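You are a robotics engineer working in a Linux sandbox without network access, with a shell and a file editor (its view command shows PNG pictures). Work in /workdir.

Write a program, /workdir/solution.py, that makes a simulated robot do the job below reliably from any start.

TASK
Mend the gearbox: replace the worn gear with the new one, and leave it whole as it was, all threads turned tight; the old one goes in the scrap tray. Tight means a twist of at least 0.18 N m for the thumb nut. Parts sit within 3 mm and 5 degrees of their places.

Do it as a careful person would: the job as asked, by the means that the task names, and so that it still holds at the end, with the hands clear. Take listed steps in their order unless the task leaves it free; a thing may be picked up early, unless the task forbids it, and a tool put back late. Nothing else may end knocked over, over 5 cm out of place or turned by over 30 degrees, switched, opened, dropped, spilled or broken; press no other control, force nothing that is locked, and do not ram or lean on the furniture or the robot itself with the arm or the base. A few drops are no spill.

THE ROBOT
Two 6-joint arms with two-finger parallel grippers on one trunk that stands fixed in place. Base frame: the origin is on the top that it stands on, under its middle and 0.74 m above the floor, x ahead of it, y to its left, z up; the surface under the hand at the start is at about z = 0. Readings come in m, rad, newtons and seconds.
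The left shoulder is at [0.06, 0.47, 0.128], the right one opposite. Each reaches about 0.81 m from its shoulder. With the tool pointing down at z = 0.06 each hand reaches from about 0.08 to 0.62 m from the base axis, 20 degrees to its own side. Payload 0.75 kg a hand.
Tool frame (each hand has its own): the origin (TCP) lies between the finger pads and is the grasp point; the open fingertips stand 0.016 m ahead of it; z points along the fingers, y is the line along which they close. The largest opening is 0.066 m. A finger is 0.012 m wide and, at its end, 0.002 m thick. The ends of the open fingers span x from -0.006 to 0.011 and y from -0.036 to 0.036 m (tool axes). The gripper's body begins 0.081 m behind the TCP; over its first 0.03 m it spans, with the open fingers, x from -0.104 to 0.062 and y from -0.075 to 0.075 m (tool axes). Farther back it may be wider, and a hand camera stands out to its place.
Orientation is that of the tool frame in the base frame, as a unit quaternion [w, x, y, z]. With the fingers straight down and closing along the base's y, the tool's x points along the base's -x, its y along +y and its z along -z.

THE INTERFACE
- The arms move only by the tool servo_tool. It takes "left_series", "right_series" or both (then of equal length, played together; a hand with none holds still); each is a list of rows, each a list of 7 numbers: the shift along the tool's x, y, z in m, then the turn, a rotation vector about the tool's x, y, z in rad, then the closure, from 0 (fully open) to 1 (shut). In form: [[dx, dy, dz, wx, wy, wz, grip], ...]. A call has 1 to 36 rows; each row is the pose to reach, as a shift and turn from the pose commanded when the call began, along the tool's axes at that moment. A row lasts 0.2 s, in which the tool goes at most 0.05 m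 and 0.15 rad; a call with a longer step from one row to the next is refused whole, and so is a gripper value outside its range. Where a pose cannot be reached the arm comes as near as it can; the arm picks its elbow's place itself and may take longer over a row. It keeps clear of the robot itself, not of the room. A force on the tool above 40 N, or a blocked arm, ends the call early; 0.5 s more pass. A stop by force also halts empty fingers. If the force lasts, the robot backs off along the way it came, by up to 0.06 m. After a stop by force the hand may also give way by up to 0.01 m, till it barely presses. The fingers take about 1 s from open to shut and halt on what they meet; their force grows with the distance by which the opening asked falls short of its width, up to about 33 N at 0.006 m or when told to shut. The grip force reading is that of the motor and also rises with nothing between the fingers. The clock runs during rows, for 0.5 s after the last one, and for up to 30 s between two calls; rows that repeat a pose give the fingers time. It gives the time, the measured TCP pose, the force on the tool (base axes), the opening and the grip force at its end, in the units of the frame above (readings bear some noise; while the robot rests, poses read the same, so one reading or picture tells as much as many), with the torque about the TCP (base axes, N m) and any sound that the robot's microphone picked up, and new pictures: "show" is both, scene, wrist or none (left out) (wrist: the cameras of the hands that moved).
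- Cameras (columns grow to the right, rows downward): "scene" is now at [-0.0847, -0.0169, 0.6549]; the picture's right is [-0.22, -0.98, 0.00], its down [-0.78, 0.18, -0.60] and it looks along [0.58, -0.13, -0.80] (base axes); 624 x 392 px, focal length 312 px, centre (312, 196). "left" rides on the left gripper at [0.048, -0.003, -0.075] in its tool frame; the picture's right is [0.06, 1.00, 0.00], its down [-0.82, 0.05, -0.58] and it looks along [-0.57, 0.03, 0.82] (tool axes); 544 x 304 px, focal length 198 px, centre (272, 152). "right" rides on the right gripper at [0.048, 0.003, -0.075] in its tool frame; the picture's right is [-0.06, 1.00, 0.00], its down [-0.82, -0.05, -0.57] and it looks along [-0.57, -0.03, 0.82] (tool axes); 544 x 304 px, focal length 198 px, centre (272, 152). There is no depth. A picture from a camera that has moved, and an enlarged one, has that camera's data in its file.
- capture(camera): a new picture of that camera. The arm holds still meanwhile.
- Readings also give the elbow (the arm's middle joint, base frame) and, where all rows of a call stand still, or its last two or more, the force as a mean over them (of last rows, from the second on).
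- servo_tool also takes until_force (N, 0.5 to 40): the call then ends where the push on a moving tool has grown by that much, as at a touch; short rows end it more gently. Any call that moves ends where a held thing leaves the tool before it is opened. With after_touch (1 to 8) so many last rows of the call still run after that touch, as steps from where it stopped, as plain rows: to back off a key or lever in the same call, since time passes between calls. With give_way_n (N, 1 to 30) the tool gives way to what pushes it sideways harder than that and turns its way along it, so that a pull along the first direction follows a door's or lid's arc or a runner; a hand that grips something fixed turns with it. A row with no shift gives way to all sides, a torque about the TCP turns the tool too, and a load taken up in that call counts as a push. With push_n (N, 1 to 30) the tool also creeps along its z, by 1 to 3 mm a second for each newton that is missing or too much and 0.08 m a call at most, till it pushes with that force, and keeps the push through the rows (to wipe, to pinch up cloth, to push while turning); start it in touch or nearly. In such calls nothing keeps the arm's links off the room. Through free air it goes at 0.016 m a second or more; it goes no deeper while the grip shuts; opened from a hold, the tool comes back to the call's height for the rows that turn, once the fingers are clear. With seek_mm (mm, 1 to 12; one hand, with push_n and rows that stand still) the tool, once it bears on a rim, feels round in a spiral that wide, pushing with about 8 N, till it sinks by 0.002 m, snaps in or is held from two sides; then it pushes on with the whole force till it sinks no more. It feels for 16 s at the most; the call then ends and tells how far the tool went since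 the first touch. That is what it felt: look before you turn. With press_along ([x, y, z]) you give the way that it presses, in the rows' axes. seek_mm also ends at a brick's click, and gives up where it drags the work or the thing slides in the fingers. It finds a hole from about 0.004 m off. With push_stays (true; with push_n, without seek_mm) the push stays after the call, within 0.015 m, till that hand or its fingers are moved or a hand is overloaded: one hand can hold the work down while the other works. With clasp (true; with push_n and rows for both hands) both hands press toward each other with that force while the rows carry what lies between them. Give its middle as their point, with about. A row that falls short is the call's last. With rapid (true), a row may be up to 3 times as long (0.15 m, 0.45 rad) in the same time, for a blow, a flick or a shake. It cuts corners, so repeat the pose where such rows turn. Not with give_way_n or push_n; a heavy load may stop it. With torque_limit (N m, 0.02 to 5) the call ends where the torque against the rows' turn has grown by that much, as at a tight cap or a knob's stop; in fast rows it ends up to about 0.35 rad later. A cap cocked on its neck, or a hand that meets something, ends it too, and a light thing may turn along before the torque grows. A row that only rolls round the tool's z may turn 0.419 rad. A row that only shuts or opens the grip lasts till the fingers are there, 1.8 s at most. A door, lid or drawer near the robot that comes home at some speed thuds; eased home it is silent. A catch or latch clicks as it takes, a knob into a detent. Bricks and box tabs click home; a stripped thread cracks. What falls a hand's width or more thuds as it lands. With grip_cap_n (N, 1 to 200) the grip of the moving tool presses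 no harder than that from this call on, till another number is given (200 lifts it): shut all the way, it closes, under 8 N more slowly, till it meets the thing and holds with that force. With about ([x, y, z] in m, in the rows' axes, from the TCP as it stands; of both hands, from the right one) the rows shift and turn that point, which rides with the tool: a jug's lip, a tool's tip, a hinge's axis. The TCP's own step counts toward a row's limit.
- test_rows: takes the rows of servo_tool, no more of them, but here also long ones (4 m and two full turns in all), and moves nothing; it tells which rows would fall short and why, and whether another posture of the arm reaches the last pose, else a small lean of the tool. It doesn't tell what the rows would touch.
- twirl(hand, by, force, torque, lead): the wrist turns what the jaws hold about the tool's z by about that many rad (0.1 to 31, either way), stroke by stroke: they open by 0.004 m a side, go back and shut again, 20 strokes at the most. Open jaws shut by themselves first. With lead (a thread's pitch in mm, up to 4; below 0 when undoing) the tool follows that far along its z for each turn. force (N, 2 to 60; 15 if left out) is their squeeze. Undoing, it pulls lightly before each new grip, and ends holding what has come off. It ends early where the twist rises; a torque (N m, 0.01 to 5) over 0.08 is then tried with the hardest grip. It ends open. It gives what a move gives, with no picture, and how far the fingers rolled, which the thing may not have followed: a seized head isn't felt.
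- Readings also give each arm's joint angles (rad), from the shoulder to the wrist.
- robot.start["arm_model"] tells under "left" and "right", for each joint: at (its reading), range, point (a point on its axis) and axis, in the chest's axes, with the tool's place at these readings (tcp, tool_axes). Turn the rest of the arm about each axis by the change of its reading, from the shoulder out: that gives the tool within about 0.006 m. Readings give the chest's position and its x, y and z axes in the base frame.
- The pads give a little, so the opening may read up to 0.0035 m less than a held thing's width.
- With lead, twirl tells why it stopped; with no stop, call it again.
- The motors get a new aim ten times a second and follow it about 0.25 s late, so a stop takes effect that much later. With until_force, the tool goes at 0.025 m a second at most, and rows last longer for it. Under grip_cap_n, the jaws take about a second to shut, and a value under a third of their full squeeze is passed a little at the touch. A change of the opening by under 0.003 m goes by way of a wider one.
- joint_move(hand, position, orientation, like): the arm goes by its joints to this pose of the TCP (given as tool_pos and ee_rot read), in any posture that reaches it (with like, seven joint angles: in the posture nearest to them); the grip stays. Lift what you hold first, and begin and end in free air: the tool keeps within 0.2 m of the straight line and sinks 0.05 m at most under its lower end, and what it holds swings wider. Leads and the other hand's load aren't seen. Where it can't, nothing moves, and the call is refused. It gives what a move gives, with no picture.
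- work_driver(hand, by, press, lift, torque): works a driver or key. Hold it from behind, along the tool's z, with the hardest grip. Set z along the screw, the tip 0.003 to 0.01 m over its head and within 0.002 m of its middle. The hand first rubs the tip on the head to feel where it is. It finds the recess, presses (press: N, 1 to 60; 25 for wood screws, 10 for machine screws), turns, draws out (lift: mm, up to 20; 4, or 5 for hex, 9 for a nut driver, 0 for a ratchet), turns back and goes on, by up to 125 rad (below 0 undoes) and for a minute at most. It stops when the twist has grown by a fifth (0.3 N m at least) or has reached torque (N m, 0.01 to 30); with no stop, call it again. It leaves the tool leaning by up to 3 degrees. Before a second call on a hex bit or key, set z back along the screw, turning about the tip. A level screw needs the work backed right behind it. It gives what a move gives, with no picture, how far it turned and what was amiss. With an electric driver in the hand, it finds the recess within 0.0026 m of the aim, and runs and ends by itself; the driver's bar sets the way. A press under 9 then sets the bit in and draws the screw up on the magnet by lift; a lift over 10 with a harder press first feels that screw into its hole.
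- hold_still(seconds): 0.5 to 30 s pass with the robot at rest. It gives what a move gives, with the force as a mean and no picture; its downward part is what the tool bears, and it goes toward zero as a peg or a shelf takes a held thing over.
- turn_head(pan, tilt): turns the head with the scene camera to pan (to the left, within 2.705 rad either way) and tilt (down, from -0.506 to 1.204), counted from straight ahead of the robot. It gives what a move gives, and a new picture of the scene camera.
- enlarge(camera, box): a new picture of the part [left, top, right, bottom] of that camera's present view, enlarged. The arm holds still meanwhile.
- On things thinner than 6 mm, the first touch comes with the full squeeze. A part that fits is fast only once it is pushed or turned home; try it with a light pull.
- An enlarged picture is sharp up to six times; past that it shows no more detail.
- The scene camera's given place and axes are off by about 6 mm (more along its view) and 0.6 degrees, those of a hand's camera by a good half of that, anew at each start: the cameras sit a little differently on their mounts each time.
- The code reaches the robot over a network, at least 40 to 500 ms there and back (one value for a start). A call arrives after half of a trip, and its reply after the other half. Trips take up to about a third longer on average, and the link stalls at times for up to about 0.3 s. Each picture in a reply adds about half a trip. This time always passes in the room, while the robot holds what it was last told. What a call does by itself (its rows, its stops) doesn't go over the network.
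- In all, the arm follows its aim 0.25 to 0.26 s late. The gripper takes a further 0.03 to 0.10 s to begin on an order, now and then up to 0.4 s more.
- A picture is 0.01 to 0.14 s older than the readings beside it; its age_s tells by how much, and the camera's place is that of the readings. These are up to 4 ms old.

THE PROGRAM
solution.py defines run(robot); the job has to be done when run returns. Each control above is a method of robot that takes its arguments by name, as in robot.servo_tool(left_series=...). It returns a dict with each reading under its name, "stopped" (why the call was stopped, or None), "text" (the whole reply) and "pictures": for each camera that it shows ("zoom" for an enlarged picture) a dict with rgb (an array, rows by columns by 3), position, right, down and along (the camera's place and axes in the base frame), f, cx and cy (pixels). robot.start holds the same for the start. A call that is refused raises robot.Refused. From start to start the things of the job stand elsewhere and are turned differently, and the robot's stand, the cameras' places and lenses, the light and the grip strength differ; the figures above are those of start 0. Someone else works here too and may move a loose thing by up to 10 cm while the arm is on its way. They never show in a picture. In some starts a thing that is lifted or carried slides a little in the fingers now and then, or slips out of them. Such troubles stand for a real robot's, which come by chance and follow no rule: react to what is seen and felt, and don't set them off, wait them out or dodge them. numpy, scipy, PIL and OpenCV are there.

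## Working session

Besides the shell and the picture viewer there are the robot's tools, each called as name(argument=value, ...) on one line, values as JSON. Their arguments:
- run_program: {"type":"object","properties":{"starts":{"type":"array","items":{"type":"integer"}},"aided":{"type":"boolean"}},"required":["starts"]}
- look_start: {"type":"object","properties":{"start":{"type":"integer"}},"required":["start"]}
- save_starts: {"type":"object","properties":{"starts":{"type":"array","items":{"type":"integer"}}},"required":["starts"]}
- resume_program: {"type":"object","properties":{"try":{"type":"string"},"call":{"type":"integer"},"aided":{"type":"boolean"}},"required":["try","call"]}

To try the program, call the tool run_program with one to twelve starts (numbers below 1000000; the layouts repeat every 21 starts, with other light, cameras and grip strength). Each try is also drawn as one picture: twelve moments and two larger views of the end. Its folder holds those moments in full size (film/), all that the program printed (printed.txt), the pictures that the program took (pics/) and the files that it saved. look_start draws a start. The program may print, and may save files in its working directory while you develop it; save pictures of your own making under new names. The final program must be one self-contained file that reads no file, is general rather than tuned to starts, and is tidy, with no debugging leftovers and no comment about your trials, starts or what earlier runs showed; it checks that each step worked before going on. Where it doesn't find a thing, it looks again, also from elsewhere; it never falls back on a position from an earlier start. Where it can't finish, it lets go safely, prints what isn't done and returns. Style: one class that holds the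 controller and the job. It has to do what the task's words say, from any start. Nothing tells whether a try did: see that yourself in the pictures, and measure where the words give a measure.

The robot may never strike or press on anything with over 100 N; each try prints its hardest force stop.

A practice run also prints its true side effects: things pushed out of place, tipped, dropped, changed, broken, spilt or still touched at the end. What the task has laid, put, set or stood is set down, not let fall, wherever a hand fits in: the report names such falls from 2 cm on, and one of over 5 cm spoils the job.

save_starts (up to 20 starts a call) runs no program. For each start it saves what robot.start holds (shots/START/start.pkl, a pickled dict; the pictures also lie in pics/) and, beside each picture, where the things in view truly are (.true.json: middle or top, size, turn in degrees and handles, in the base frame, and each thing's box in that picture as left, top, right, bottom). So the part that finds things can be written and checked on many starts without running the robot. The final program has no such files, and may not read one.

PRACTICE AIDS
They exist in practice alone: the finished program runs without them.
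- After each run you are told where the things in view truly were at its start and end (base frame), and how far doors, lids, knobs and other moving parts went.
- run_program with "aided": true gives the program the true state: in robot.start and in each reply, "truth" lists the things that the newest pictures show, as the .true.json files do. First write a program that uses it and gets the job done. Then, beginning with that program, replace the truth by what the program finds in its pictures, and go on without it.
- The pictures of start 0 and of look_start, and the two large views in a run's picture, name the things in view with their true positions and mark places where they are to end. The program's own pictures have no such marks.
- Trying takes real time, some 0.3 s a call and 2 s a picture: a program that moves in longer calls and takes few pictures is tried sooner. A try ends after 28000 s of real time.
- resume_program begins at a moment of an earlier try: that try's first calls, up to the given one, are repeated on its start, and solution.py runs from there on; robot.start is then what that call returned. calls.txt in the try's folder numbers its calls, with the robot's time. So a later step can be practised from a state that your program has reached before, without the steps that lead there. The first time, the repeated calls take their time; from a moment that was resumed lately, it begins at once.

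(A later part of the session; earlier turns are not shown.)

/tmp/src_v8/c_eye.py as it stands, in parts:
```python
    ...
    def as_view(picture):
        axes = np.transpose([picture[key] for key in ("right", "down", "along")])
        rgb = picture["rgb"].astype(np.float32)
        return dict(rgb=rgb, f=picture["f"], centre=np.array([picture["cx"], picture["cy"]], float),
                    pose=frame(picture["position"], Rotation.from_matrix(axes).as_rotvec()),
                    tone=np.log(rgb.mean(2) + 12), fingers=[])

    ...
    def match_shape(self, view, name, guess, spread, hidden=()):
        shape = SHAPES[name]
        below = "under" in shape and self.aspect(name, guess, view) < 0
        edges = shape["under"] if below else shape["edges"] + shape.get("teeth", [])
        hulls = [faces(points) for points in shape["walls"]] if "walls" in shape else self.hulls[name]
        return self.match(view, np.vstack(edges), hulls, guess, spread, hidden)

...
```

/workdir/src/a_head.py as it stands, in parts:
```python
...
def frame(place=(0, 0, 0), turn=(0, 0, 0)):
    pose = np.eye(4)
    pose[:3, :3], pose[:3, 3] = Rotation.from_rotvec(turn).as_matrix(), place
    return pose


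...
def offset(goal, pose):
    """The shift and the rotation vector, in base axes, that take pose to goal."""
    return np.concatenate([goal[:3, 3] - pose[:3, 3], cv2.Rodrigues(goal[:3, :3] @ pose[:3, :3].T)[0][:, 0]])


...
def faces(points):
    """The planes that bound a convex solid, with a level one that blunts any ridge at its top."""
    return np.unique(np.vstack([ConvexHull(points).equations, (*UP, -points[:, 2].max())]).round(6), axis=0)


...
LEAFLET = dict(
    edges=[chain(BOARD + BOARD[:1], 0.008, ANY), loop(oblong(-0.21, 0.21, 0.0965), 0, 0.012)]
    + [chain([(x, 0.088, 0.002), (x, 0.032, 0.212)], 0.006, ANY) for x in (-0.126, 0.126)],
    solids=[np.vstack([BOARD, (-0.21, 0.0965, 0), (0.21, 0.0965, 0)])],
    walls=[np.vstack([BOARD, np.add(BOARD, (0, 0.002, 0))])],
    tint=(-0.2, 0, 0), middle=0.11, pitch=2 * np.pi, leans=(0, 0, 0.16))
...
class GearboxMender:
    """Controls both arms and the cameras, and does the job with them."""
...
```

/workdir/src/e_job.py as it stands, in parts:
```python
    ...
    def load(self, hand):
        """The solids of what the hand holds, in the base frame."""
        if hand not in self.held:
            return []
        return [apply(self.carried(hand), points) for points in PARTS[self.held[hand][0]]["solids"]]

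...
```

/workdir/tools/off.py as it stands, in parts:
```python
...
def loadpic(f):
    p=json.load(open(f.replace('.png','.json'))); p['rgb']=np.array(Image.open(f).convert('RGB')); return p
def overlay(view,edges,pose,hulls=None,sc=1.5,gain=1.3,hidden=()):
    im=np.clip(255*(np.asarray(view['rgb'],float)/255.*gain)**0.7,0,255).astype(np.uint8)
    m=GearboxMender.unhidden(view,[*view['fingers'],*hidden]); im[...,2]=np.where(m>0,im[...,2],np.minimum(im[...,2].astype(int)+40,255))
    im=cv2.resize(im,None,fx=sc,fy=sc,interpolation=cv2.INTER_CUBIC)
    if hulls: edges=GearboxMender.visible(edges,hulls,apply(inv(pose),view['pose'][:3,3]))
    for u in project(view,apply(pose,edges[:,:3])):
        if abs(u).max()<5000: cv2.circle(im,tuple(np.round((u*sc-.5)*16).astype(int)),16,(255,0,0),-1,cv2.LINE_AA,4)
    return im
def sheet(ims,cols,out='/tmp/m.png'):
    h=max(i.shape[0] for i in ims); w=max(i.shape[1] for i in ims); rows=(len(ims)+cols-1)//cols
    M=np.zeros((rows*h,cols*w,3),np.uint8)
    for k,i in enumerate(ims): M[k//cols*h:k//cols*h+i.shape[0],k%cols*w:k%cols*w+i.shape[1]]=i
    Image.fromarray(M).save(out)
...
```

```bash
cd /workdir; for r in 65 86 2 23; do echo == $r; grep -E "identify scene leaflet|TROUBLE|truth leaflet|STEP|best_grasp|route|leaflet at|STOP" runs/050_start$r/log.txt | uniq | cut -c1-150 | head -${N:-48}; done
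```

```text
== 65
#0 t0 STEP survey
#1 t1    route left 126 top 248 to [390.   408.99 240.  ]
#3 t6    route right 126 top 340 to [ 389.99 -408.81  340.  ]
#8 t10    identify scene leaflet [183.82 -37.62  -0.  ] [ 272.33 -161.66   -1.37] 84 tilt 3 0.44
#9 t10    identify scene leaflet [ 187.14 -273.83   -0.  ] [ 273.55 -162.24   -0.96] 84 tilt 3 0.47
#10 t10    identify scene leaflet [ 391.75 -150.73   -0.  ] [ 281.26 -156.08   -0.83] 83 tilt 2 0.43
#11 t10    identify scene leaflet [ 391.75 -391.94   -0.  ] [ 489.11 -392.79   -0.65] -97 tilt 0 0.34
#12 t10    identify scene leaflet [183.82 -37.62  -0.  ] [ 293.51 -157.84   26.98] 87 tilt 10 0.72
#23 t72    route left 45 top 241 to [416.34  16.73 124.08]
      truth leaflet [0.202, -0.153, 0.156] 92.0 18
#34 t95    route left 49 top 274 to [390.   408.99 240.  ]
#36 t107 TROUBLE RuntimeError("the leaflet's stand was propped up")
      truth leaflet [0.202, -0.153, 0.156] 92.0 18
#36 t107 STEP survey
#38 t107    identify scene leaflet [ 247.03 -139.07   -0.  ] [ 142.11 -170.94    0.77] 93 tilt 6 0.49
#39 t107    identify scene leaflet [ 233.72 -375.28   -0.  ] [ 209.06 -483.55    1.58] -10 tilt 1 0.38
#40 t107    identify scene leaflet [207.1   93.81  -0.  ] [ 187.94 -143.      0.08] 93 tilt 4 0.33
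#41 t107    identify scene leaflet [ 247.03 -139.07   -0.  ] [ 244.74 -154.28   24.57] 92 tilt 17 0.58
#49 t155    route left 49 top 245 to [416.34  16.73 124.08]
      truth leaflet [0.226, -0.153, 0.133] 94.0 0
#60 t178    route left 105 top 275 to [390.   408.99 240.  ]
#62 t190 TROUBLE RuntimeError("the leaflet's stand was propped up")
      truth leaflet [0.226, -0.153, 0.133] 94.0 0
#62 t190 STEP survey
#64 t190    identify scene leaflet [305.25 -92.53  -0.  ] [ 229.23 -156.38   -4.5 ] 94 tilt 0 0.72
#74 t190    route left 26 top 240 to [363.29   4.2  105.  ]
#76 t223    route left 25 top 240 to [390.   408.99 240.  ]
#93 t271    route left 99 top 240 to [442.41 148.   139.99]
#98 t287    route left 42 top 200 to [264.24  13.72 200.  ]
#105 t302    route left 36 top 202 to [284.4  214.67 140.  ]
#112 t318    route left 32 top 200 to [150.95 142.49 200.  ]
#119 t333    route left 35 top 199 to [356.66  55.26 140.  ]
#123 t337    route left 63 top 240 to [390.   408.99 240.  ]
#125 t348    route right 52 top 345 to [ 287.19 -212.33  200.  ]
#133 t353 TROUBLE RuntimeError('the new gear was not found')
      truth leaflet [0.226, -0.153, 0.133] 94.0 0
#133 t353 STEP survey
#133 t353    route right 52 top 340 to [ 389.99 -408.81  340.  ]
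#136 t367    identify scene leaflet [300.95 -86.59  -0.  ] [ 222.69 -149.85   -1.47] 94 tilt 0 0.76
#146 t367    route left 26 top 240 to [351.25   8.74 105.  ]
#148 t398    route left 25 top 240 to [390.   408.99 240.  ]
      truth leaflet [0.226, -0.153, 0.133] 94.0 0
#156 t404 leaflet at [ 231.52 -150.93   -1.47] 94.44229577876703 gear [247.22 103.89   9.05]
#156 t404 STEP take_out new gear
#157 t421    best_grasp left new gear part tilt 23 rel 11 tool tilt 23 roll 146 -12
#157 t421    route left 2 top 241 to [217.36 103.66  82.73]
#160 t429    best_grasp left new gear part tilt 24 rel 20 tool tilt 27 roll 143 -2
#160 t429    route left 1000 top 75 to [227.86 114.78  54.69]
== 86
#0 t0 STEP survey
#1 t1    route left 126 top 240 to [390.1  408.81 240.  ]
#3 t7    route right 126 top 340 to [ 390.1  -408.99  340.  ]
#8 t11    identify scene leaflet [187.22 -20.99  -0.  ] [ 283.38 -145.05    1.76] 82 tilt 2 0.42
#9 t11    identify scene leaflet [ 158.95 -255.44   -0.  ] [ 278.05 -154.18   -1.4 ] 83 tilt 2 0.37
#10 t11    identify scene leaflet [ 376.78 -162.33   -0.  ] [ 287.19 -146.25   -1.66] 82 tilt 3 0.43
#11 t11    identify scene leaflet [ 348.51 -396.78   -0.  ] [ 411.98 -331.71   -1.16] -43 tilt 2 0.25
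#12 t11    identify scene leaflet [187.22 -20.99  -0.  ] [ 300.24 -147.84   23.57] 86 tilt 10 0.7
#18 t65    route left 45 top 241 to [423.41  25.62 122.95]
      truth leaflet [0.203, -0.151, 0.156] 93.0 18
#29 t88    route left 46 top 266 to [390.1  408.81 240.  ]
#31 t100 TROUBLE RuntimeError("the leaflet's stand was propped up")
      truth leaflet [0.203, -0.151, 0.156] 93.0 18
#31 t100 STEP survey
#33 t100    identify scene leaflet [268.7  -87.49  -0.  ] [ 180.53 -142.22    0.12] 92 tilt 2 0.43
#34 t100    identify scene leaflet [ 240.43 -321.94   -0.  ] [ 152.16 -246.87    0.77] 93 tilt 5 0.58
#50 t100    route left 26 top 240 to [375.04  13.68 105.  ]
#52 t142    route left 26 top 240 to [390.1  408.81 240.  ]
#69 t190    route left 100 top 242 to [442.51 147.8  139.99]
#74 t206    route left 57 top 140 to [264.34  13.52 140.  ]
#81 t222    route left 69 top 142 to [284.49 214.46 140.  ]
#88 t244    route left 86 top 142 to [151.05 142.29 140.  ]
      truth leaflet [0.218, -0.152, 0.138] 98.0 3
#91 t247 leaflet at [ 136.16 -253.24    0.77] 92.58793811670967 gear [235.81 108.23   6.25]
#91 t247 STEP take_out new gear
#92 t251    best_grasp left new gear part tilt 20 rel 0 tool tilt 20 roll -57 10
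#92 t251    route left 46 top 135 to [213.45 109.64  82.43]
#95 t256    best_grasp left new gear part tilt 21 rel 0 tool tilt 21 roll -57 9
#95 t256    route left 1000 top 83 to [220.89 104.38  50.41]
#105 t267    route left 21 top 63 to [130.6  157.28  44.8 ]
      truth leaflet [0.156, -0.169, 0.133] 115.0 0
== 2
#0 t0 STEP survey
#1 t1    route left 126 top 240 to [390.1  408.99 240.  ]
#3 t6    route right 126 top 340 to [ 390.1  -408.81  340.  ]
#8 t10    identify scene leaflet [178.83 -44.27  -0.  ] [ 278.79 -181.94   -1.17] 84 tilt 2 0.45
#9 t10    identify scene leaflet [ 180.5  -280.48   -0.  ] [ 273.65 -175.05   -2.01] 85 tilt 2 0.42
#10 t10    identify scene leaflet [ 388.42 -154.06   -0.  ] [ 278.3  -163.      1.13] 83 tilt 1 0.47
#11 t10    identify scene leaflet [ 390.09 -390.26   -0.  ] [ 451.29 -458.61   -0.65] 6 tilt 1 0.25
#12 t10    identify scene leaflet [178.83 -44.27  -0.  ] [ 288.63 -162.78   36.27] 87 tilt 10 0.72
#18 t62    route left 45 top 245 to [410.42  12.67 132.86]
      truth leaflet [0.204, -0.15, 0.156] 92.0 18
#28 t82    route left 50 top 271 to [390.1  408.99 240.  ]
#30 t94 TROUBLE RuntimeError("the leaflet's stand was propped up")
      truth leaflet [0.204, -0.15, 0.156] 92.0 18
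#30 t94 STEP survey
#32 t94    identify scene leaflet [ 266.99 -200.63   -0.  ] [ 137.89 -127.37   -1.19] 94 tilt 6 0.38
#33 t94    identify scene leaflet [227.07  32.24  -0.  ] [155.13 -80.13  -2.97] 93 tilt 2 0.21
#34 t94    identify scene leaflet [ 227.07 -433.51   -0.  ] [ 145.49 -256.19   -0.6 ] 93 tilt 6 0.52
#35 t94    identify scene leaflet [ 266.99 -200.63   -0.  ] [ 227.25 -154.61   34.74] 93 tilt 15 0.49
#36 t94    identify scene leaflet [227.07  32.24  -0.  ] [316.61 127.72  16.59] 136 tilt 6 0.66
#57 t182    route left -14 top 245 to [410.42  12.67 132.86]
#57 t182 TROUBLE RuntimeError('the left arm has no free way')
      truth leaflet [0.204, -0.15, 0.156] 92.0 18
#57 t182 STEP survey
#59 t182    identify scene leaflet [ 255.35 -212.31   -0.  ] [ 139.58 -159.71   -0.76] 92 tilt 6 0.43
#60 t182    identify scene leaflet [227.07  22.23  -0.  ] [136.55 -83.22  -1.94] 93 tilt 6 0.17
#61 t182    identify scene leaflet [ 227.07 -446.85   -0.  ] [ 202.17 -479.54   -0.02] -7 tilt 3 0.31
#62 t182    identify scene leaflet [ 255.35 -212.31   -0.  ] [ 241.2  -155.66   36.13] 93 tilt 17 0.57
#71 t234    route left 53 top 245 to [410.42  12.67 132.86]
      truth leaflet [0.232, -0.149, 0.138] 95.0 1
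#82 t256    route left 92 top 269 to [390.1  408.99 240.  ]
#84 t267 TROUBLE RuntimeError("the leaflet's stand was propped up")
      truth leaflet [0.232, -0.149, 0.138] 95.0 1
#84 t267 STEP survey
#86 t267    identify scene leaflet [172.18  -4.35  -0.  ] [ 226.41 -154.88   -2.06] 95 tilt 2 0.86
#96 t267    route left 25 top 241 to [364.24   0.28 105.  ]
#98 t298    route left 22 top 240 to [390.1  408.99 240.  ]
      truth leaflet [0.232, -0.149, 0.138] 95.0 1
#101 t305 leaflet at [ 218.17 -143.03   -2.06] 95.33770482328892 gear [233.69 109.14  11.27]
#101 t305 STEP take_out new gear
#102 t310    best_grasp left new gear part tilt 23 rel 20 tool tilt 27 roll 143 -6
#102 t310    route left 27 top 241 to [204.54 118.98  84.25]
#105 t317    best_grasp left new gear part tilt 22 rel 0 tool tilt 22 roll 0 -19
#105 t317    route left -22 top 80 to [229.71 106.51  53.94]
#105 t317 TROUBLE RuntimeError('the left arm has no free way')
      truth leaflet [0.232, -0.149, 0.138] 95.0 1
#106 t318 STEP take_out new gear
#107 t319    best_grasp left new gear part tilt 22 rel 9 tool tilt 21 roll 148 -22
#107 t319    route left 6 top 101 to [217.78 106.46  82.19]
== 23
#0 t0 STEP survey
#1 t1    route left 126 top 275 to [390.1 408.9 240. ]
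#3 t7    route right 126 top 340 to [ 390.09 -408.9   339.99]
#8 t11    identify scene leaflet [175.52 -34.29  -0.  ] [ 272.05 -159.01    2.78] 81 tilt 3 0.4
#9 t11    identify scene leaflet [ 160.54 -270.5    -0.  ] [ 264.74 -179.28   -0.18] 83 tilt 1 0.46
#10 t11    identify scene leaflet [ 373.47 -164.04   -0.  ] [ 271.75 -176.61   -0.17] 84 tilt 3 0.46
#11 t11    identify scene leaflet [ 356.83 -401.92   -0.  ] [ 480.11 -399.48   -1.2 ] -96 tilt 2 0.32
#12 t11    identify scene leaflet [175.52 -34.29  -0.  ] [ 289.09 -176.85   19.75] 85 tilt 8 0.71
#23 t72 TROUBLE RuntimeError('the right arm does not reach so far')
      truth leaflet [0.261, -0.163, 0.166] 88.0 9
#23 t72 STEP survey
#25 t72    identify scene leaflet [175.52 -34.28  -0.  ] [ 268.54 -178.     -1.1 ] 84 tilt 2 0.44
#26 t72    identify scene leaflet [ 162.21 -270.49   -0.  ] [ 263.61 -168.54    1.06] 84 tilt 2 0.48
#27 t72    identify scene leaflet [ 373.47 -164.03   -0.  ] [ 267.02 -176.36   -0.65] 84 tilt 2 0.46
#28 t72    identify scene leaflet [ 358.5 -401.9   -0. ] [ 514.87 -511.84    4.04] 17 tilt 2 0.3
#29 t72    identify scene leaflet [175.52 -34.28  -0.  ] [ 284.65 -167.69   26.99] 87 tilt 10 0.69
#37 t124 TROUBLE RuntimeError('the right arm does not reach so far')
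      truth leaflet [0.261, -0.163, 0.166] 88.0 9
#37 t124 STEP survey
#39 t124    identify scene leaflet [175.52 -32.6   -0.  ] [ 275.86 -170.57    0.83] 84 tilt 3 0.52
#40 t124    identify scene leaflet [ 162.21 -268.81   -0.  ] [ 263.21 -168.61    0.08] 84 tilt 2 0.48
#41 t124    identify scene leaflet [ 373.47 -162.35   -0.  ] [ 267.32 -177.16   -1.44] 84 tilt 2 0.49
#42 t124    identify scene leaflet [ 358.5  -400.22   -0.  ] [ 479.04 -398.      0.14] -98 tilt 0 0.3
#43 t124    identify scene leaflet [175.52 -32.6   -0.  ] [ 287.32 -176.05   22.18] 85 tilt 8 0.71
#51 t177 TROUBLE RuntimeError('the right arm does not reach so far')
      truth leaflet [0.261, -0.163, 0.166] 88.0 9
#51 t177 STEP survey
#53 t177    identify scene leaflet [175.52 -35.96  -0.  ] [ 304.16 -170.7     1.42] 85 tilt 8 0.58
#62 t199 TROUBLE RuntimeError('the right arm does not reach so far')
      truth leaflet [0.261, -0.163, 0.166] 88.0 9
#62 t199 STEP survey
#64 t199    identify scene leaflet [173.85 -35.92  -0.  ] [ 269.72 -164.43    0.55] 82 tilt 2 0.44
#65 t199    identify scene leaflet [ 162.21 -272.13   -0.  ] [ 262.56 -169.05   -0.42] 84 tilt 2 0.47
#66 t199    identify scene leaflet [ 373.47 -162.35   -0.  ] [ 270.1  -169.     -1.73] 84 tilt 2 0.46
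#67 t199    identify scene leaflet [ 361.82 -398.56   -0.  ] [ 477.18 -395.97    3.5 ] -98 tilt 0 0.32
#68 t199    identify scene leaflet [173.85 -35.92  -0.  ] [ 289.43 -177.33   19.45] 85 tilt 8 0.71
#77 t257 TROUBLE RuntimeError('the right arm does not reach so far')
      truth leaflet [0.261, -0.163, 0.166] 88.0 9
#77 t257 STEP survey
#79 t257    identify scene leaflet [175.52 -34.29  -0.  ] [ 273.39 -145.82   -0.7 ] 83 tilt 1 0.44
#80 t257    identify scene leaflet [ 160.54 -270.5    -0.  ] [ 270.74 -167.85   -0.66] 83 tilt 1 0.44
#81 t257    identify scene leaflet [ 373.47 -164.04   -0.  ] [ 271.98 -156.43    0.19] 82 tilt 1 0.49
#82 t257    identify scene leaflet [ 356.83 -401.92   -0.  ] [ 479.03 -394.87    0.62] -98 tilt 0 0.31
#83 t257    identify scene leaflet [175.52 -34.29  -0.  ] [ 277.9 -162.    35.9] 86 tilt 9 0.72
#91 t257    route left 25 top 242 to [405.33 -79.48 104.81]
#93 t320 TROUBLE RuntimeError('the housing is not where it was')
      truth leaflet [0.26, -0.163, 0.166] 88.0 9
#94 t322    route left 21 top 240 to [390.1 408.9 240. ]
```

View /workdir/runs/050_start23/film.png

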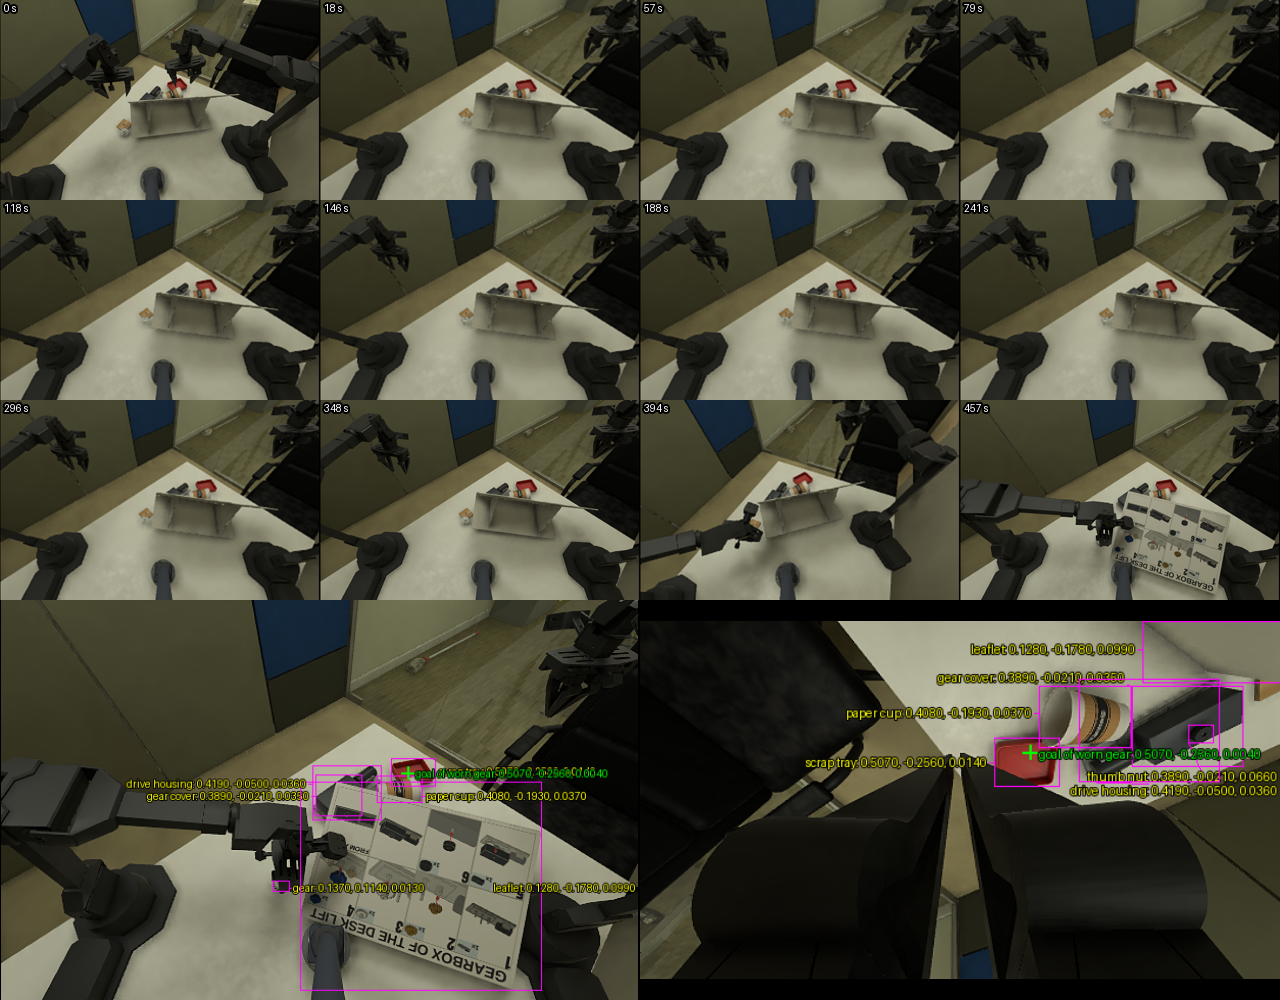

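View /workdir/runs/050_start86/film.png

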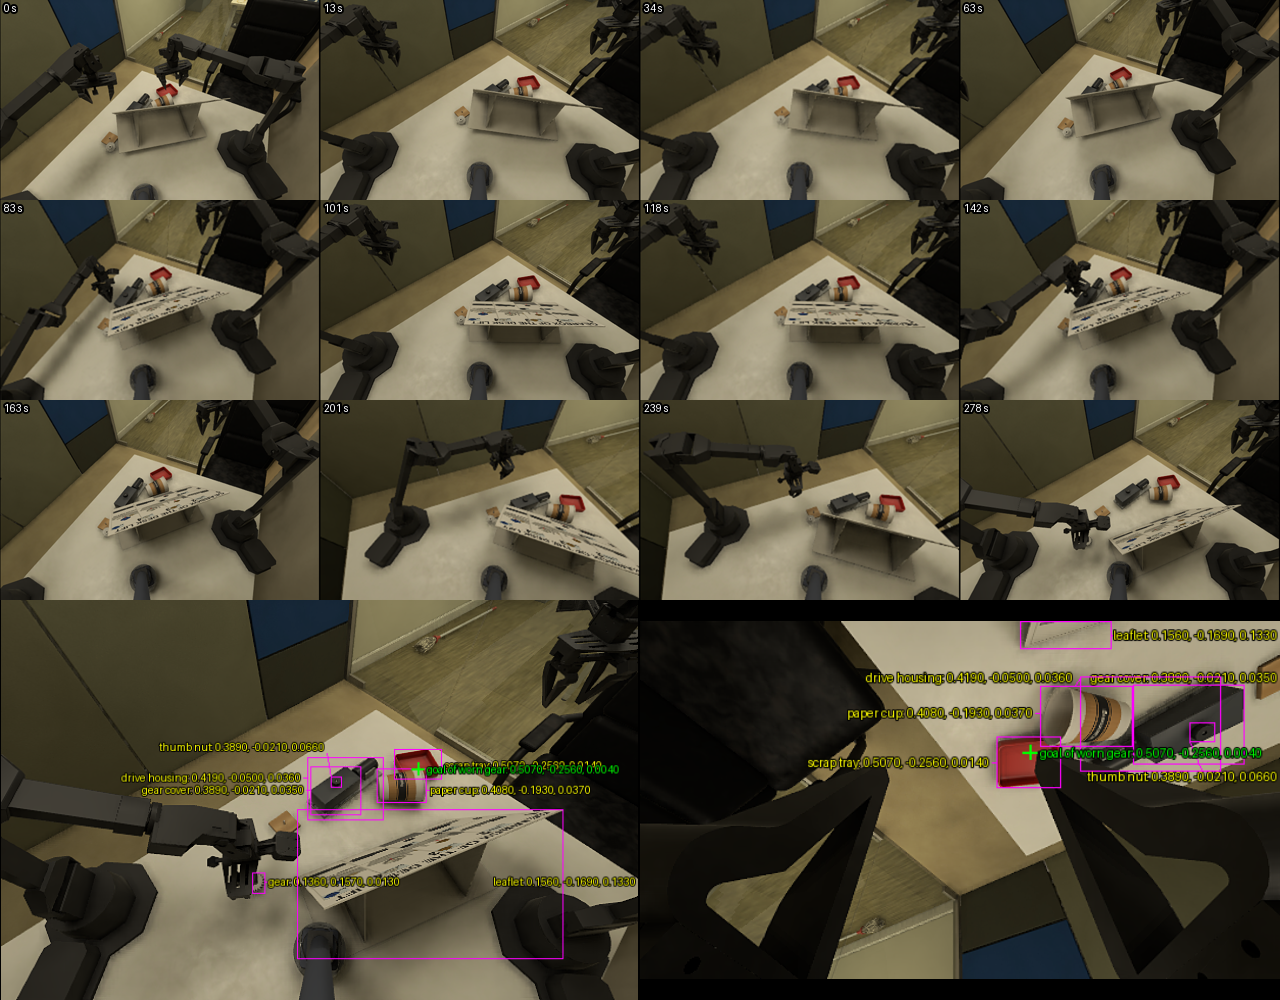

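```bash
cd /workdir && for r in 65 86 2 23; do echo $r $(ls runs/050_start$r/pics | grep png | head -50 | tr '\n' ' '); done; cat > /tmp/l1.py <<'E'
exec(open('/workdir/tools/off.py').read())
st=pickle.load(open('/workdir/shots/2/start.pkl','rb'))
class R(Fake): Refused=KeyError
s=GearboxMender(R(st))
A=frame((0.261,-0.163,0.166),(0,0,np.radians(88)))@frame(turn=(0,-np.radians(9.4),0))@frame((0,0,-0.1325))
Bp=frame((0.203,-0.151,0.156),(0,0,np.radians(92.5)))@frame(turn=(-np.radians(18),0,0))@frame((0,0,-0.1325))
print(A,Bp)
E=np.vstack(LEAFLET['edges']); hulls=[faces(p) for p in LEAFLET['walls']]
ims=[]
for f,T in (('runs/050_start23/pics/009_zoom.png',A),('runs/050_start65/pics/009_zoom.png',A),('runs/048_start65/pics/046_zoom.png',Bp),('runs/048_start86/pics/041_zoom.png',Bp)):
    v=s.as_view(loadpic(f))
    p,sh=s.match_shape(v,'leaflet',T,(0.02,0.015,0.03,0.03))
    print(f,v['f'],v['rgb'].shape,sh,offset(p,T))
    ims.append(overlay(v,E,p,hulls,1.2))
sheet(ims,2)
E
python3 /tmp/l1.py
```

```text
65 000_left.png 000_right.png 000_scene.png 007_zoom.png 008_scene.png 009_zoom.png 010_zoom.png 012_zoom.png 014_zoom.png 015_zoom.png 017_zoom.png 019_zoom.png 020_zoom.png 022_zoom.png 023_zoom.png 024_zoom.png 025_zoom.png 027_zoom.png 028_scene.png 029_zoom.png 049_scene.png 050_zoom.png 051_zoom.png 052_zoom.png 054_zoom.png 055_zoom.png 057_zoom.png 058_zoom.png 059_zoom.png 060_zoom.png 061_scene.png 062_zoom.png 080_scene.png 081_zoom.png 082_zoom.png 083_zoom.png 084_zoom.png 086_zoom.png 087_zoom.png 088_zoom.png 089_zoom.png 090_zoom.png 091_scene.png 092_zoom.png 094_zoom.png 097_scene.png 098_zoom.png 099_zoom.png 100_zoom.png 101_zoom.png
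86 000_left.png 000_right.png 000_scene.png 008_zoom.png 009_scene.png 010_zoom.png 011_zoom.png 013_zoom.png 015_zoom.png 016_zoom.png 018_zoom.png 020_zoom.png 021_zoom.png 023_zoom.png 024_scene.png 044_scene.png 045_zoom.png 046_zoom.png 047_zoom.png 049_zoom.png 050_zoom.png 051_zoom.png 053_zoom.png 054_zoom.png 055_zoom.png 056_zoom.png 057_zoom.png 059_zoom.png 060_zoom.png 061_scene.png 062_zoom.png 063_zoom.png 064_zoom.png 065_zoom.png 068_zoom.png 070_scene.png 071_zoom.png 072_zoom.png 073_zoom.png 074_zoom.png 076_scene.png 077_zoom.png 078_zoom.png 079_zoom.png 080_zoom.png 081_scene.png 082_zoom.png 083_zoom.png 084_zoom.png 085_zoom.png
2 000_left.png 000_right.png 000_scene.png 007_zoom.png 008_scene.png 009_zoom.png 010_zoom.png 012_zoom.png 013_zoom.png 015_zoom.png 016_zoom.png 018_zoom.png 019_zoom.png 020_zoom.png 022_scene.png 041_scene.png 042_zoom.png 043_zoom.png 044_zoom.png 046_zoom.png 047_zoom.png 049_zoom.png 051_zoom.png 052_zoom.png 054_zoom.png 055_zoom.png 056_zoom.png 058_zoom.png 059_zoom.png 060_zoom.png 061_zoom.png 062_zoom.png 063_zoom.png 064_zoom.png 065_zoom.png 067_zoom.png 068_scene.png 069_zoom.png 070_zoom.png 071_zoom.png 072_zoom.png 074_scene.png 075_zoom.png 076_zoom.png 077_zoom.png 079_zoom.png 080_zoom.png 082_zoom.png 083_zoom.png 084_zoom.png
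23 000_left.png 000_right.png 000_scene.png 008_zoom.png 009_scene.png 010_zoom.png 011_zoom.png 013_zoom.png 015_zoom.png 016_zoom.png 018_zoom.png 020_zoom.png 021_zoom.png 023_zoom.png 024_zoom.png 025_zoom.png 026_zoom.png 028_zoom.png 029_scene.png 030_zoom.png 032_scene.png 033_zoom.png 034_zoom.png 036_zoom.png 038_zoom.png 039_zoom.png 041_zoom.png 043_zoom.png 044_zoom.png 045_zoom.png 047_zoom.png 048_scene.png 049_zoom.png 051_scene.png 052_zoom.png 053_zoom.png 054_zoom.png 056_zoom.png 057_zoom.png 059_zoom.png 061_zoom.png 062_zoom.png 063_zoom.png 064_zoom.png 065_scene.png 066_zoom.png 068_scene.png 069_zoom.png 070_zoom.png 071_zoom.png
[[ 0.0344 -0.9994 -0.0057  0.2618]
 [ 0.986   0.0349 -0.1632 -0.1414]
 [ 0.1633  0.      0.9866  0.0353]
 [ 0.      0.      0.      1.    ]] [[-0.0436 -0.9502 -0.3087  0.2439]
 [ 0.999  -0.0415 -0.0135 -0.1492]
 [ 0.     -0.309   0.9511  0.03  ]
 [ 0.      0.      0.      1.    ]]Traceback (most recent call last):
  File "/tmp/l1.py", line 11, in <module>
    v=s.as_view(loadpic(f))
                ~~~~~~~^^^
  File "<string>", line 9, in loadpic
FileNotFoundError: [Errno 2] No such file or directory: 'runs/050_start23/pics/009_zoom.json'
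```

View /tmp/m.png

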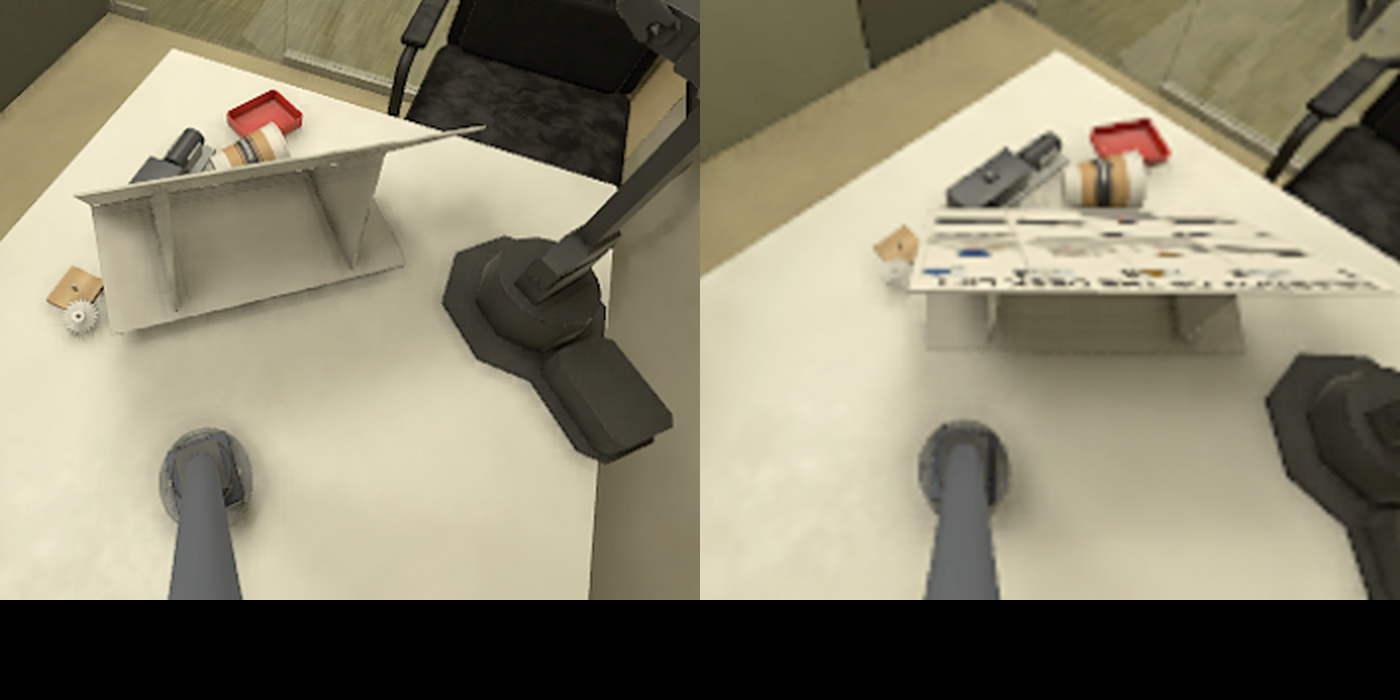

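```bash
cd /workdir && sed -i "s#050_start23/pics/009_zoom#050_start23/pics/010_zoom#; s#048_start86/pics/041_zoom#050_start86/pics/045_zoom#" /tmp/l1.py && python3 /tmp/l1.py | tail -4; python3 - <<'E'
import pickle,numpy as np
np.set_printoptions(precision=3,suppress=True)
for r in (23,65,86,2):
    st=pickle.load(open(f'/workdir/runs/050_start{r}/state_survey.pkl','rb'))
    for p in st['propped']: print(r,p[:3,3],'zrow',p[2,:3],'point',p[:3,:3]@(0.18*np.sign(p[2,0]),-0.082,0.025)+p[:3,3])
    print('  shift',st['scene_shift'], {k:(v[:3,3].round(3).tolist()) for k,v in st['place'].items() if k in('cup','block','new gear','leaflet','tray')})
E
```

```text
runs/050_start23/pics/010_zoom.png 345.9 (392, 624, 3) 0.7521739130434782 [ 0.0008 -0.0121 -0.0086 -0.046  -0.0638 -0.0123]
runs/050_start65/pics/009_zoom.png 335.3 (392, 624, 3) 0.7521739130434782 [ 0.0119 -0.0078 -0.018  -0.0469 -0.0578 -0.012 ]
runs/048_start65/pics/046_zoom.png 340.1 (392, 624, 3) 0.5727848101265823 [ 0.0057 -0.0017 -0.0112 -0.011   0.0123  0.0033]
runs/050_start86/pics/045_zoom.png 349.5 (392, 624, 3) 0.689873417721519 [ 0.0113  0.0069 -0.0094  0.0067  0.0014 -0.0033]
23 [ 0.289 -0.177  0.02 ] zrow [ 0.058 -0.134  0.989] point [ 0.382 -0.007  0.066]
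23 [ 0.285 -0.168  0.027] zrow [ 0.096 -0.136  0.986] point [0.372 0.003 0.08 ]
23 [ 0.287 -0.176  0.022] zrow [ 0.049 -0.134  0.99 ] point [ 0.381 -0.006  0.067]
23 [ 0.304 -0.171  0.001] zrow [ 0.055 -0.134  0.989] point [ 0.398 -0.001  0.047]
23 [ 0.289 -0.177  0.019] zrow [ 0.048 -0.134  0.99 ] point [ 0.384 -0.007  0.064]
  shift [0.005 0.022 0.   ] {'leaflet': [0.306, -0.168, 0.002], 'tray': [0.501, -0.243, -0.002], 'block': [0.284, 0.12, 0.002], 'new gear': [0.242, 0.12, 0.01]}
65 [ 0.294 -0.158  0.027] zrow [ 0.093 -0.144  0.985] point [0.381 0.013 0.08 ]
65 [ 0.245 -0.154  0.025] zrow [-0.005 -0.295  0.955] point [ 0.323 -0.331  0.073]
  shift [0.003 0.004 0.   ] {'leaflet': [0.232, -0.151, -0.001], 'tray': [0.507, -0.255, -0.007], 'block': [0.292, 0.106, -0.002], 'new gear': [0.247, 0.104, 0.009]}
86 [ 0.3   -0.148  0.024] zrow [ 0.104 -0.149  0.983] point [0.388 0.022 0.079]
  shift [-0.016 -0.006  0.   ] {'leaflet': [0.136, -0.253, 0.001], 'tray': [0.493, -0.254, -0.003], 'block': [0.283, 0.105, -0.003], 'new gear': [0.236, 0.108, 0.006]}
2 [ 0.289 -0.163  0.036] zrow [ 0.09  -0.146  0.985] point [0.375 0.009 0.089]
2 [0.317 0.128 0.017] zrow [ 0.007 -0.105  0.994] point [0.243 0.31  0.051]
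2 [ 0.241 -0.156  0.036] zrow [-0.003 -0.296  0.955] point [ 0.321 -0.332  0.085]
  shift [-0.008  0.012  0.   ] {'leaflet': [0.218, -0.143, -0.002], 'tray': [0.498, -0.252, -0.001], 'block': [0.276, 0.11, 0.003], 'new gear': [0.234, 0.109, 0.011]}
```

View /tmp/m.png

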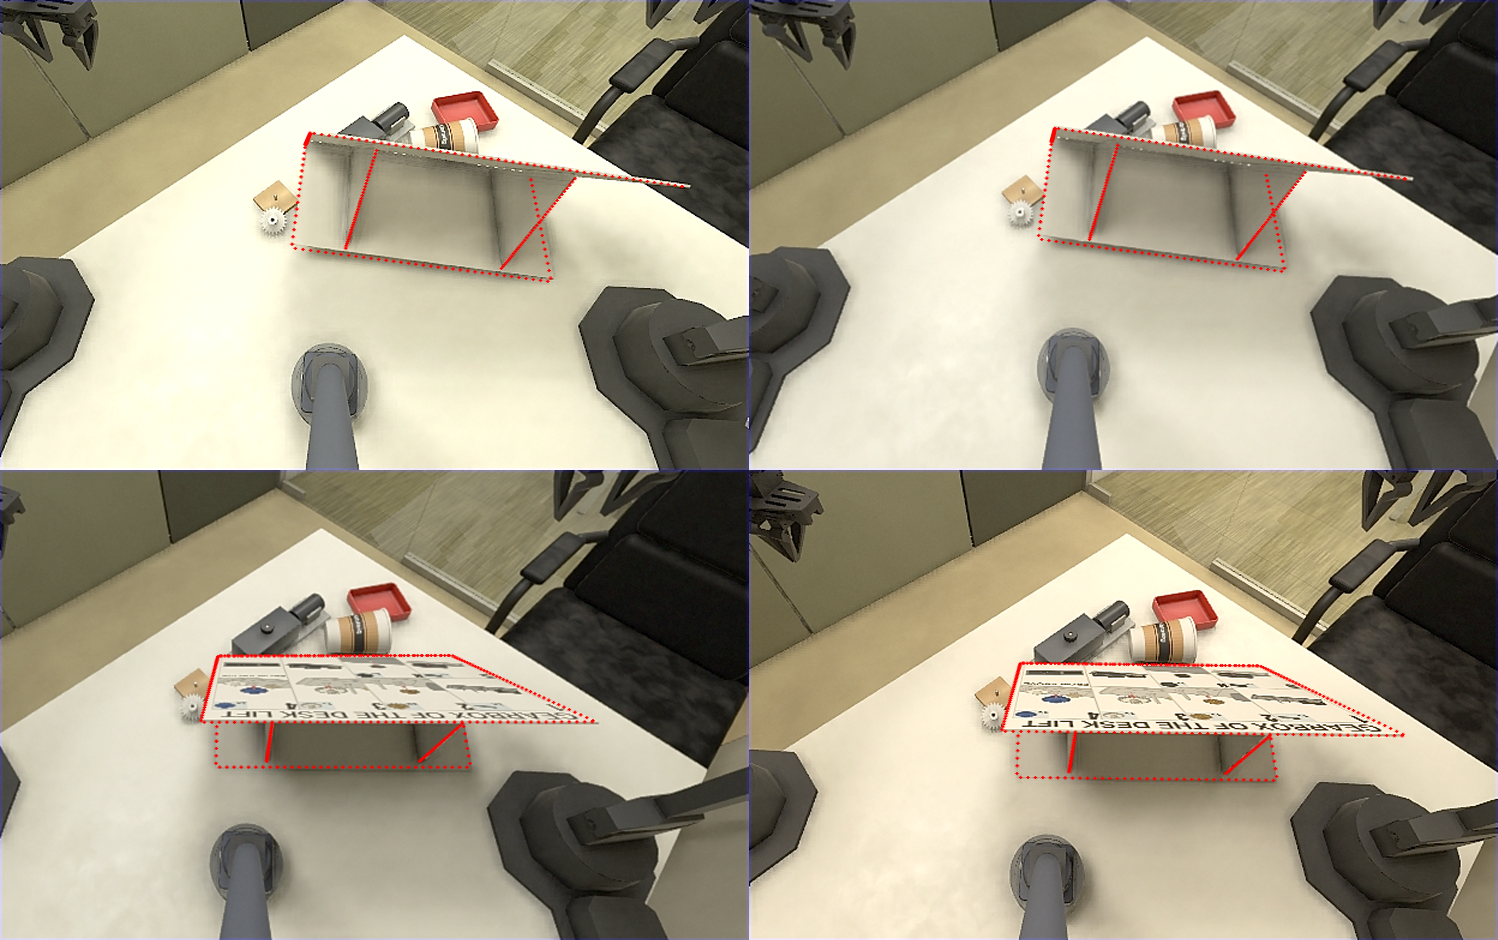

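```bash
cd /workdir; grep -E "identify .* (new gear|block|cup|gearbox)" runs/050_start65/log.txt | cut -c1-140 | sed -n 1,60p; echo; grep -E "identify .* (new gear|block)" runs/050_start2/log.txt | cut -c1-140 | tail -4; sed -n '/STEP take_out/,$p' runs/050_start2/log.txt | grep -E "best_grasp|route|fit|grasp|TROUBLE" | cut -c1-150 | head -40
```

```text
#13 t10    identify scene gearbox [443.61 -84.26  -0.  ] [ 407.01 -114.46    0.81] 82 tilt 3 0.4
#15 t10    identify scene block [290.19 102.47  -0.  ] [288.27 101.96  -1.95] 45 tilt 1 0.76
#16 t10    identify scene cup [ 439.51 -199.48   -0.  ] [ 417.06 -223.64   -0.52] 0 tilt 1 0.28
#17 t10    identify scene new gear [221.26  98.53  -0.  ] [238.28 100.32   0.88] 15 tilt 1 0.26
#18 t10    identify scene new gear [187.78  -9.79  -0.  ] [193.39 -26.81   0.16] 1 tilt 0 0.17
#19 t10    identify scene new gear [181.87 -62.96  -0.  ] [182.84 -43.64   6.44] 0 tilt 15 0.02
#20 t10    identify scene new gear [191.72  35.51  -0.  ] [189.43  35.93   6.23] -4 tilt 12 -0.12
#22 t10    identify scene cup [ 443.41 -193.92   -0.  ] [ 411.87 -218.43   -1.55] 0 tilt 1 0.23
#42 t107    identify scene gearbox [407.94 -48.58  -0.  ] [391.9  -23.79 -11.07] 135 tilt 0 0.66
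#44 t107    identify scene block [290.19 104.44  -0.  ] [289.12 102.1   -3.31] 45 tilt 1 0.75
#45 t107    identify scene cup [ 413.83 -201.46   -0.  ] [ 399.39 -224.38    1.29] 0 tilt 1 0.24
#46 t107    identify scene new gear [219.29 106.41  -0.  ] [245.1  101.01   8.33] 2 tilt 22 0.55
#48 t107    identify scene cup [ 415.75 -201.83   -0.  ] [ 384.41 -224.37   -0.43] 0 tilt 1 0.18
#65 t190    identify scene gearbox [396.67 -39.2   -0.  ] [391.69 -23.98 -10.86] 135 tilt 0 0.68
#67 t190    identify scene block [290.19 106.4   -0.  ] [288.23 101.79  -1.87] 45 tilt 1 0.75
#68 t190    identify scene cup [ 400.   -207.38   -0.  ] [ 390.47 -223.33    1.41] 0 tilt 1 0.2
#69 t190    identify scene new gear [221.26  98.53  -0.  ] [238.31 100.37   0.59] 3 tilt 0 0.2
#70 t190    identify scene new gear [ 412.29 -149.62   -0.  ] [ 384.2  -160.21   -2.36] 9 tilt 0 0.21
#71 t190    identify scene new gear [ 361.09 -133.86   -0.  ] [ 346.53 -151.28    7.04] -2 tilt 27 0.25
#72 t190    identify scene new gear [ 406.38 -265.81   -0.  ] [ 363.07 -239.76   -5.24] 9 tilt 0 0.19
#74 t190    identify scene cup [ 399.95 -203.8    -0.  ] [ 384.66 -223.86    0.46] 0 tilt 1 0.26
#79 t229    identify scene new gear [215.26 104.52  -0.  ] [224.44 103.35   7.72] -4 tilt 10 0.19
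#80 t229    identify scene new gear [ 410.23 -143.63   -0.  ] [ 412.68 -131.3     6.47] -4 tilt 22 0.24
#81 t229    identify scene new gear [ 357.06 -127.87   -0.  ] [ 358.19 -143.3     7.24] 6 tilt 17 0.2
#82 t229    identify scene new gear [ 398.42 -259.82   -0.  ] [ 356.78 -233.3    -5.37] 11 tilt 0 0.23
#84 t229    identify scene new gear [213.22 109.97  -0.  ] [231.97 104.96   0.52] -2 tilt 0 0.27
#85 t229    identify scene new gear [ 416.07 -144.08   -0.  ] [ 423.45 -146.31    8.74] -6 tilt 21 0.18
#86 t229    identify scene new gear [ 400.32 -260.28   -0.  ] [ 397.77 -245.69    1.26] 2 tilt 0 0.17
#87 t229    identify scene new gear [ 360.93 -126.36   -0.  ] [ 345.42 -137.55    5.31] 3 tilt 19 0.23
#89 t229    identify scene new gear [215.17 104.91  -0.  ] [233.18 106.84   0.54] 3 tilt 1 0.21
#90 t229    identify scene new gear [ 412.11 -143.23   -0.  ] [ 420.35 -133.57    6.94] 5 tilt 18 0.2
#91 t229    identify scene new gear [ 362.88 -125.51   -0.  ] [ 356.53 -137.32   -0.08] -1 tilt 0 0.2
#92 t229    identify scene new gear [ 408.17 -263.37   -0.  ] [ 411.01 -248.53    5.99] -4 tilt 20 0.16
#96 t275    identify left new gear [341.29  54.3   -0.  ] [353.7   46.95   6.11] 6 tilt 10 0.09
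#97 t275    identify left new gear [ 577.38 -231.29   -0.  ] [ 576.15 -231.86    6.03] -1 tilt 17 -0.57
#101 t290    identify left new gear [ 429.01 -331.37   -0.  ] [ 441.43 -318.56    4.98] 2 tilt 18 0.12
#102 t290    identify left new gear [ 409.73 -169.43   -0.  ] [ 406.6  -191.04    9.54] -2 tilt 19 0.19
#103 t290    identify left new gear [ 369.24 -127.01   -0.  ] [ 371.17 -137.75    9.62] 2 tilt 31 0.16
#104 t290    identify left new gear [ 454.07 -163.64   -0.  ] [ 462.43 -201.63    3.82] 3 tilt 1 0.19
#108 t306    identify left new gear [223.32 124.06  -0.  ] [237.12 123.69   7.04] 1 tilt 20 0.18
#109 t306    identify left new gear [320.65  55.35  -0.  ] [329.56  32.5    4.08] 18 tilt 0 0.25
#110 t306    identify left new gear [ 362.64 -114.5    -0.  ] [ 379.72 -103.52   -1.23] 12 tilt 1 0.26
#111 t306    identify left new gear [314.93 133.6   -0.  ] [303.06 119.19   7.09] 3 tilt 16 -0.11
#115 t321    identify left new gear [ 446.33 -353.39   -0.  ] [ 453.07 -340.33    4.99] 3 tilt 18 0.02
#116 t321    identify left new gear [ 338.41 -143.34   -0.  ] [ 358.19 -124.09    1.07] 5 tilt 0 0.2
#117 t321    identify left new gear [226.64 128.38  -0.  ] [239.94 110.57   1.93] 5 tilt 1 0.31
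#118 t321    identify left new gear [ 340.34 -214.64   -0.  ] [ 354.52 -200.66   -0.38] 11 tilt 0 0.17
#122 t337    identify left new gear [343.26  59.71  -0.  ] [352.29  45.91   8.21] -7 tilt 18 0.09
#123 t337    identify left new gear [394.68  36.85  -0.  ] [358.61  38.52  -4.12] 19 tilt 0 0.18
#130 t353    identify right new gear [ 375.55 -138.07   -0.  ] [ 386.97 -147.5     5.87] 0 tilt 6 0.17
#131 t353    identify right new gear [ 354.37 -236.29   -0.  ] [ 365.03 -238.46    7.49] -3 tilt 15 0.07
#132 t353    identify right new gear [ 358.22 -180.44   -0.  ] [ 376.01 -192.28    0.54] 4 tilt 0 0.19
#133 t353    identify right new gear [510.38  14.09  -0.  ] [496.6   11.54  -1.84] 5 tilt 1 0.0
#137 t367    identify scene gearbox [386.93 -31.35  -0.  ] [379.42 -19.67  -5.43] 135 tilt 3 0.63
#139 t367    identify scene block [284.19 112.4   -0.  ] [282.68 107.47  -2.32] 45 tilt 1 0.73
#140 t367    identify scene cup [ 394.01 -199.41   -0.  ] [ 384.07 -216.7     0.11] 0 tilt 2 0.24
#141 t367    identify scene new gear [215.26 104.52  -0.  ] [227.39 103.64   7.33] -3 tilt 5 0.2
#142 t367    identify scene new gear [ 355.09 -129.84   -0.  ] [ 346.02 -140.67    5.65] 18 tilt 17 0.24
#143 t367    identify scene new gear [ 402.35 -143.62   -0.  ] [ 411.28 -134.68    8.28] -1 tilt 22 0.19
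#144 t367    identify scene new gear [ 402.35 -261.79   -0.  ] [ 423.62 -256.25   10.03] -2 tilt 21 0.14

#92 t267    identify scene new gear [ 414.26 -153.56   -0.  ] [ 434.9  -134.97    9.4 ] 0 tilt 27 0.25
#93 t267    identify scene new gear [ -5.22 -70.84  -0.  ] [ -2.54 -55.39   6.48] -1 tilt 13 0.18
#94 t267    identify scene new gear [ 370.93 -137.8    -0.  ] [ 363.43 -153.96   -1.46] -1 tilt 1 0.21
#101 t305    identify scene new gear [211.29 102.65  -0.  ] [233.69 109.14  11.27] 3 tilt 23 0.55
#102 t310    best_grasp left new gear part tilt 23 rel 20 tool tilt 27 roll 143 -6
#102 t310    route left 27 top 241 to [204.54 118.98  84.25]
#104 t316    fit new gear [11.32  2.12 -7.88] [3.22 1.16 1.47] 0.74
#105 t317    best_grasp left new gear part tilt 22 rel 0 tool tilt 22 roll 0 -19
#105 t317    route left -22 top 80 to [229.71 106.51  53.94]
#105 t317 TROUBLE RuntimeError('the left arm has no free way')
#107 t319    best_grasp left new gear part tilt 22 rel 9 tool tilt 21 roll 148 -22
#107 t319    route left 6 top 101 to [217.78 106.46  82.19]
#109 t321    fit new gear [-1.44 -0.22  1.49] [ 0.03 -0.26 -0.05] 0.76
#110 t322    best_grasp left new gear part tilt 22 rel 11 tool tilt 22 roll 147 -16
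#110 t322    route left 1000 top 77 to [227.53 115.76  54.57]
#112 t324    fit new gear [ 1.33 -0.69 -0.66] [-0.14 -0.32  0.21] 0.71
#118 t329    fit new gear [-0.13 -0.68 -0.22] [-0.68  0.11 -1.31] 0.63
#118 t329    fit new gear [-0.13 -0.66 -0.3 ] [-0.76  0.1  -1.31] 0.64
#118 t329    fit new gear [-0.11 -0.69 -0.21] [-0.63  0.43 -1.28] 0.65
#129 t340    route left 4 top 75 to [427.03  86.81  45.49]
#132 t352    fit new gear held [ 0.03  0.11 -0.45] [-0.09  0.48  1.17] 0.68
#132 t352    fit new gear held [ 0.12  0.15 -0.87] [-0.5   0.19  0.81] 0.75
#132 t352    grasp new gear [-2.5  -0.18 31.32] axis [11.95  0.52] gap 0.0149 True
```

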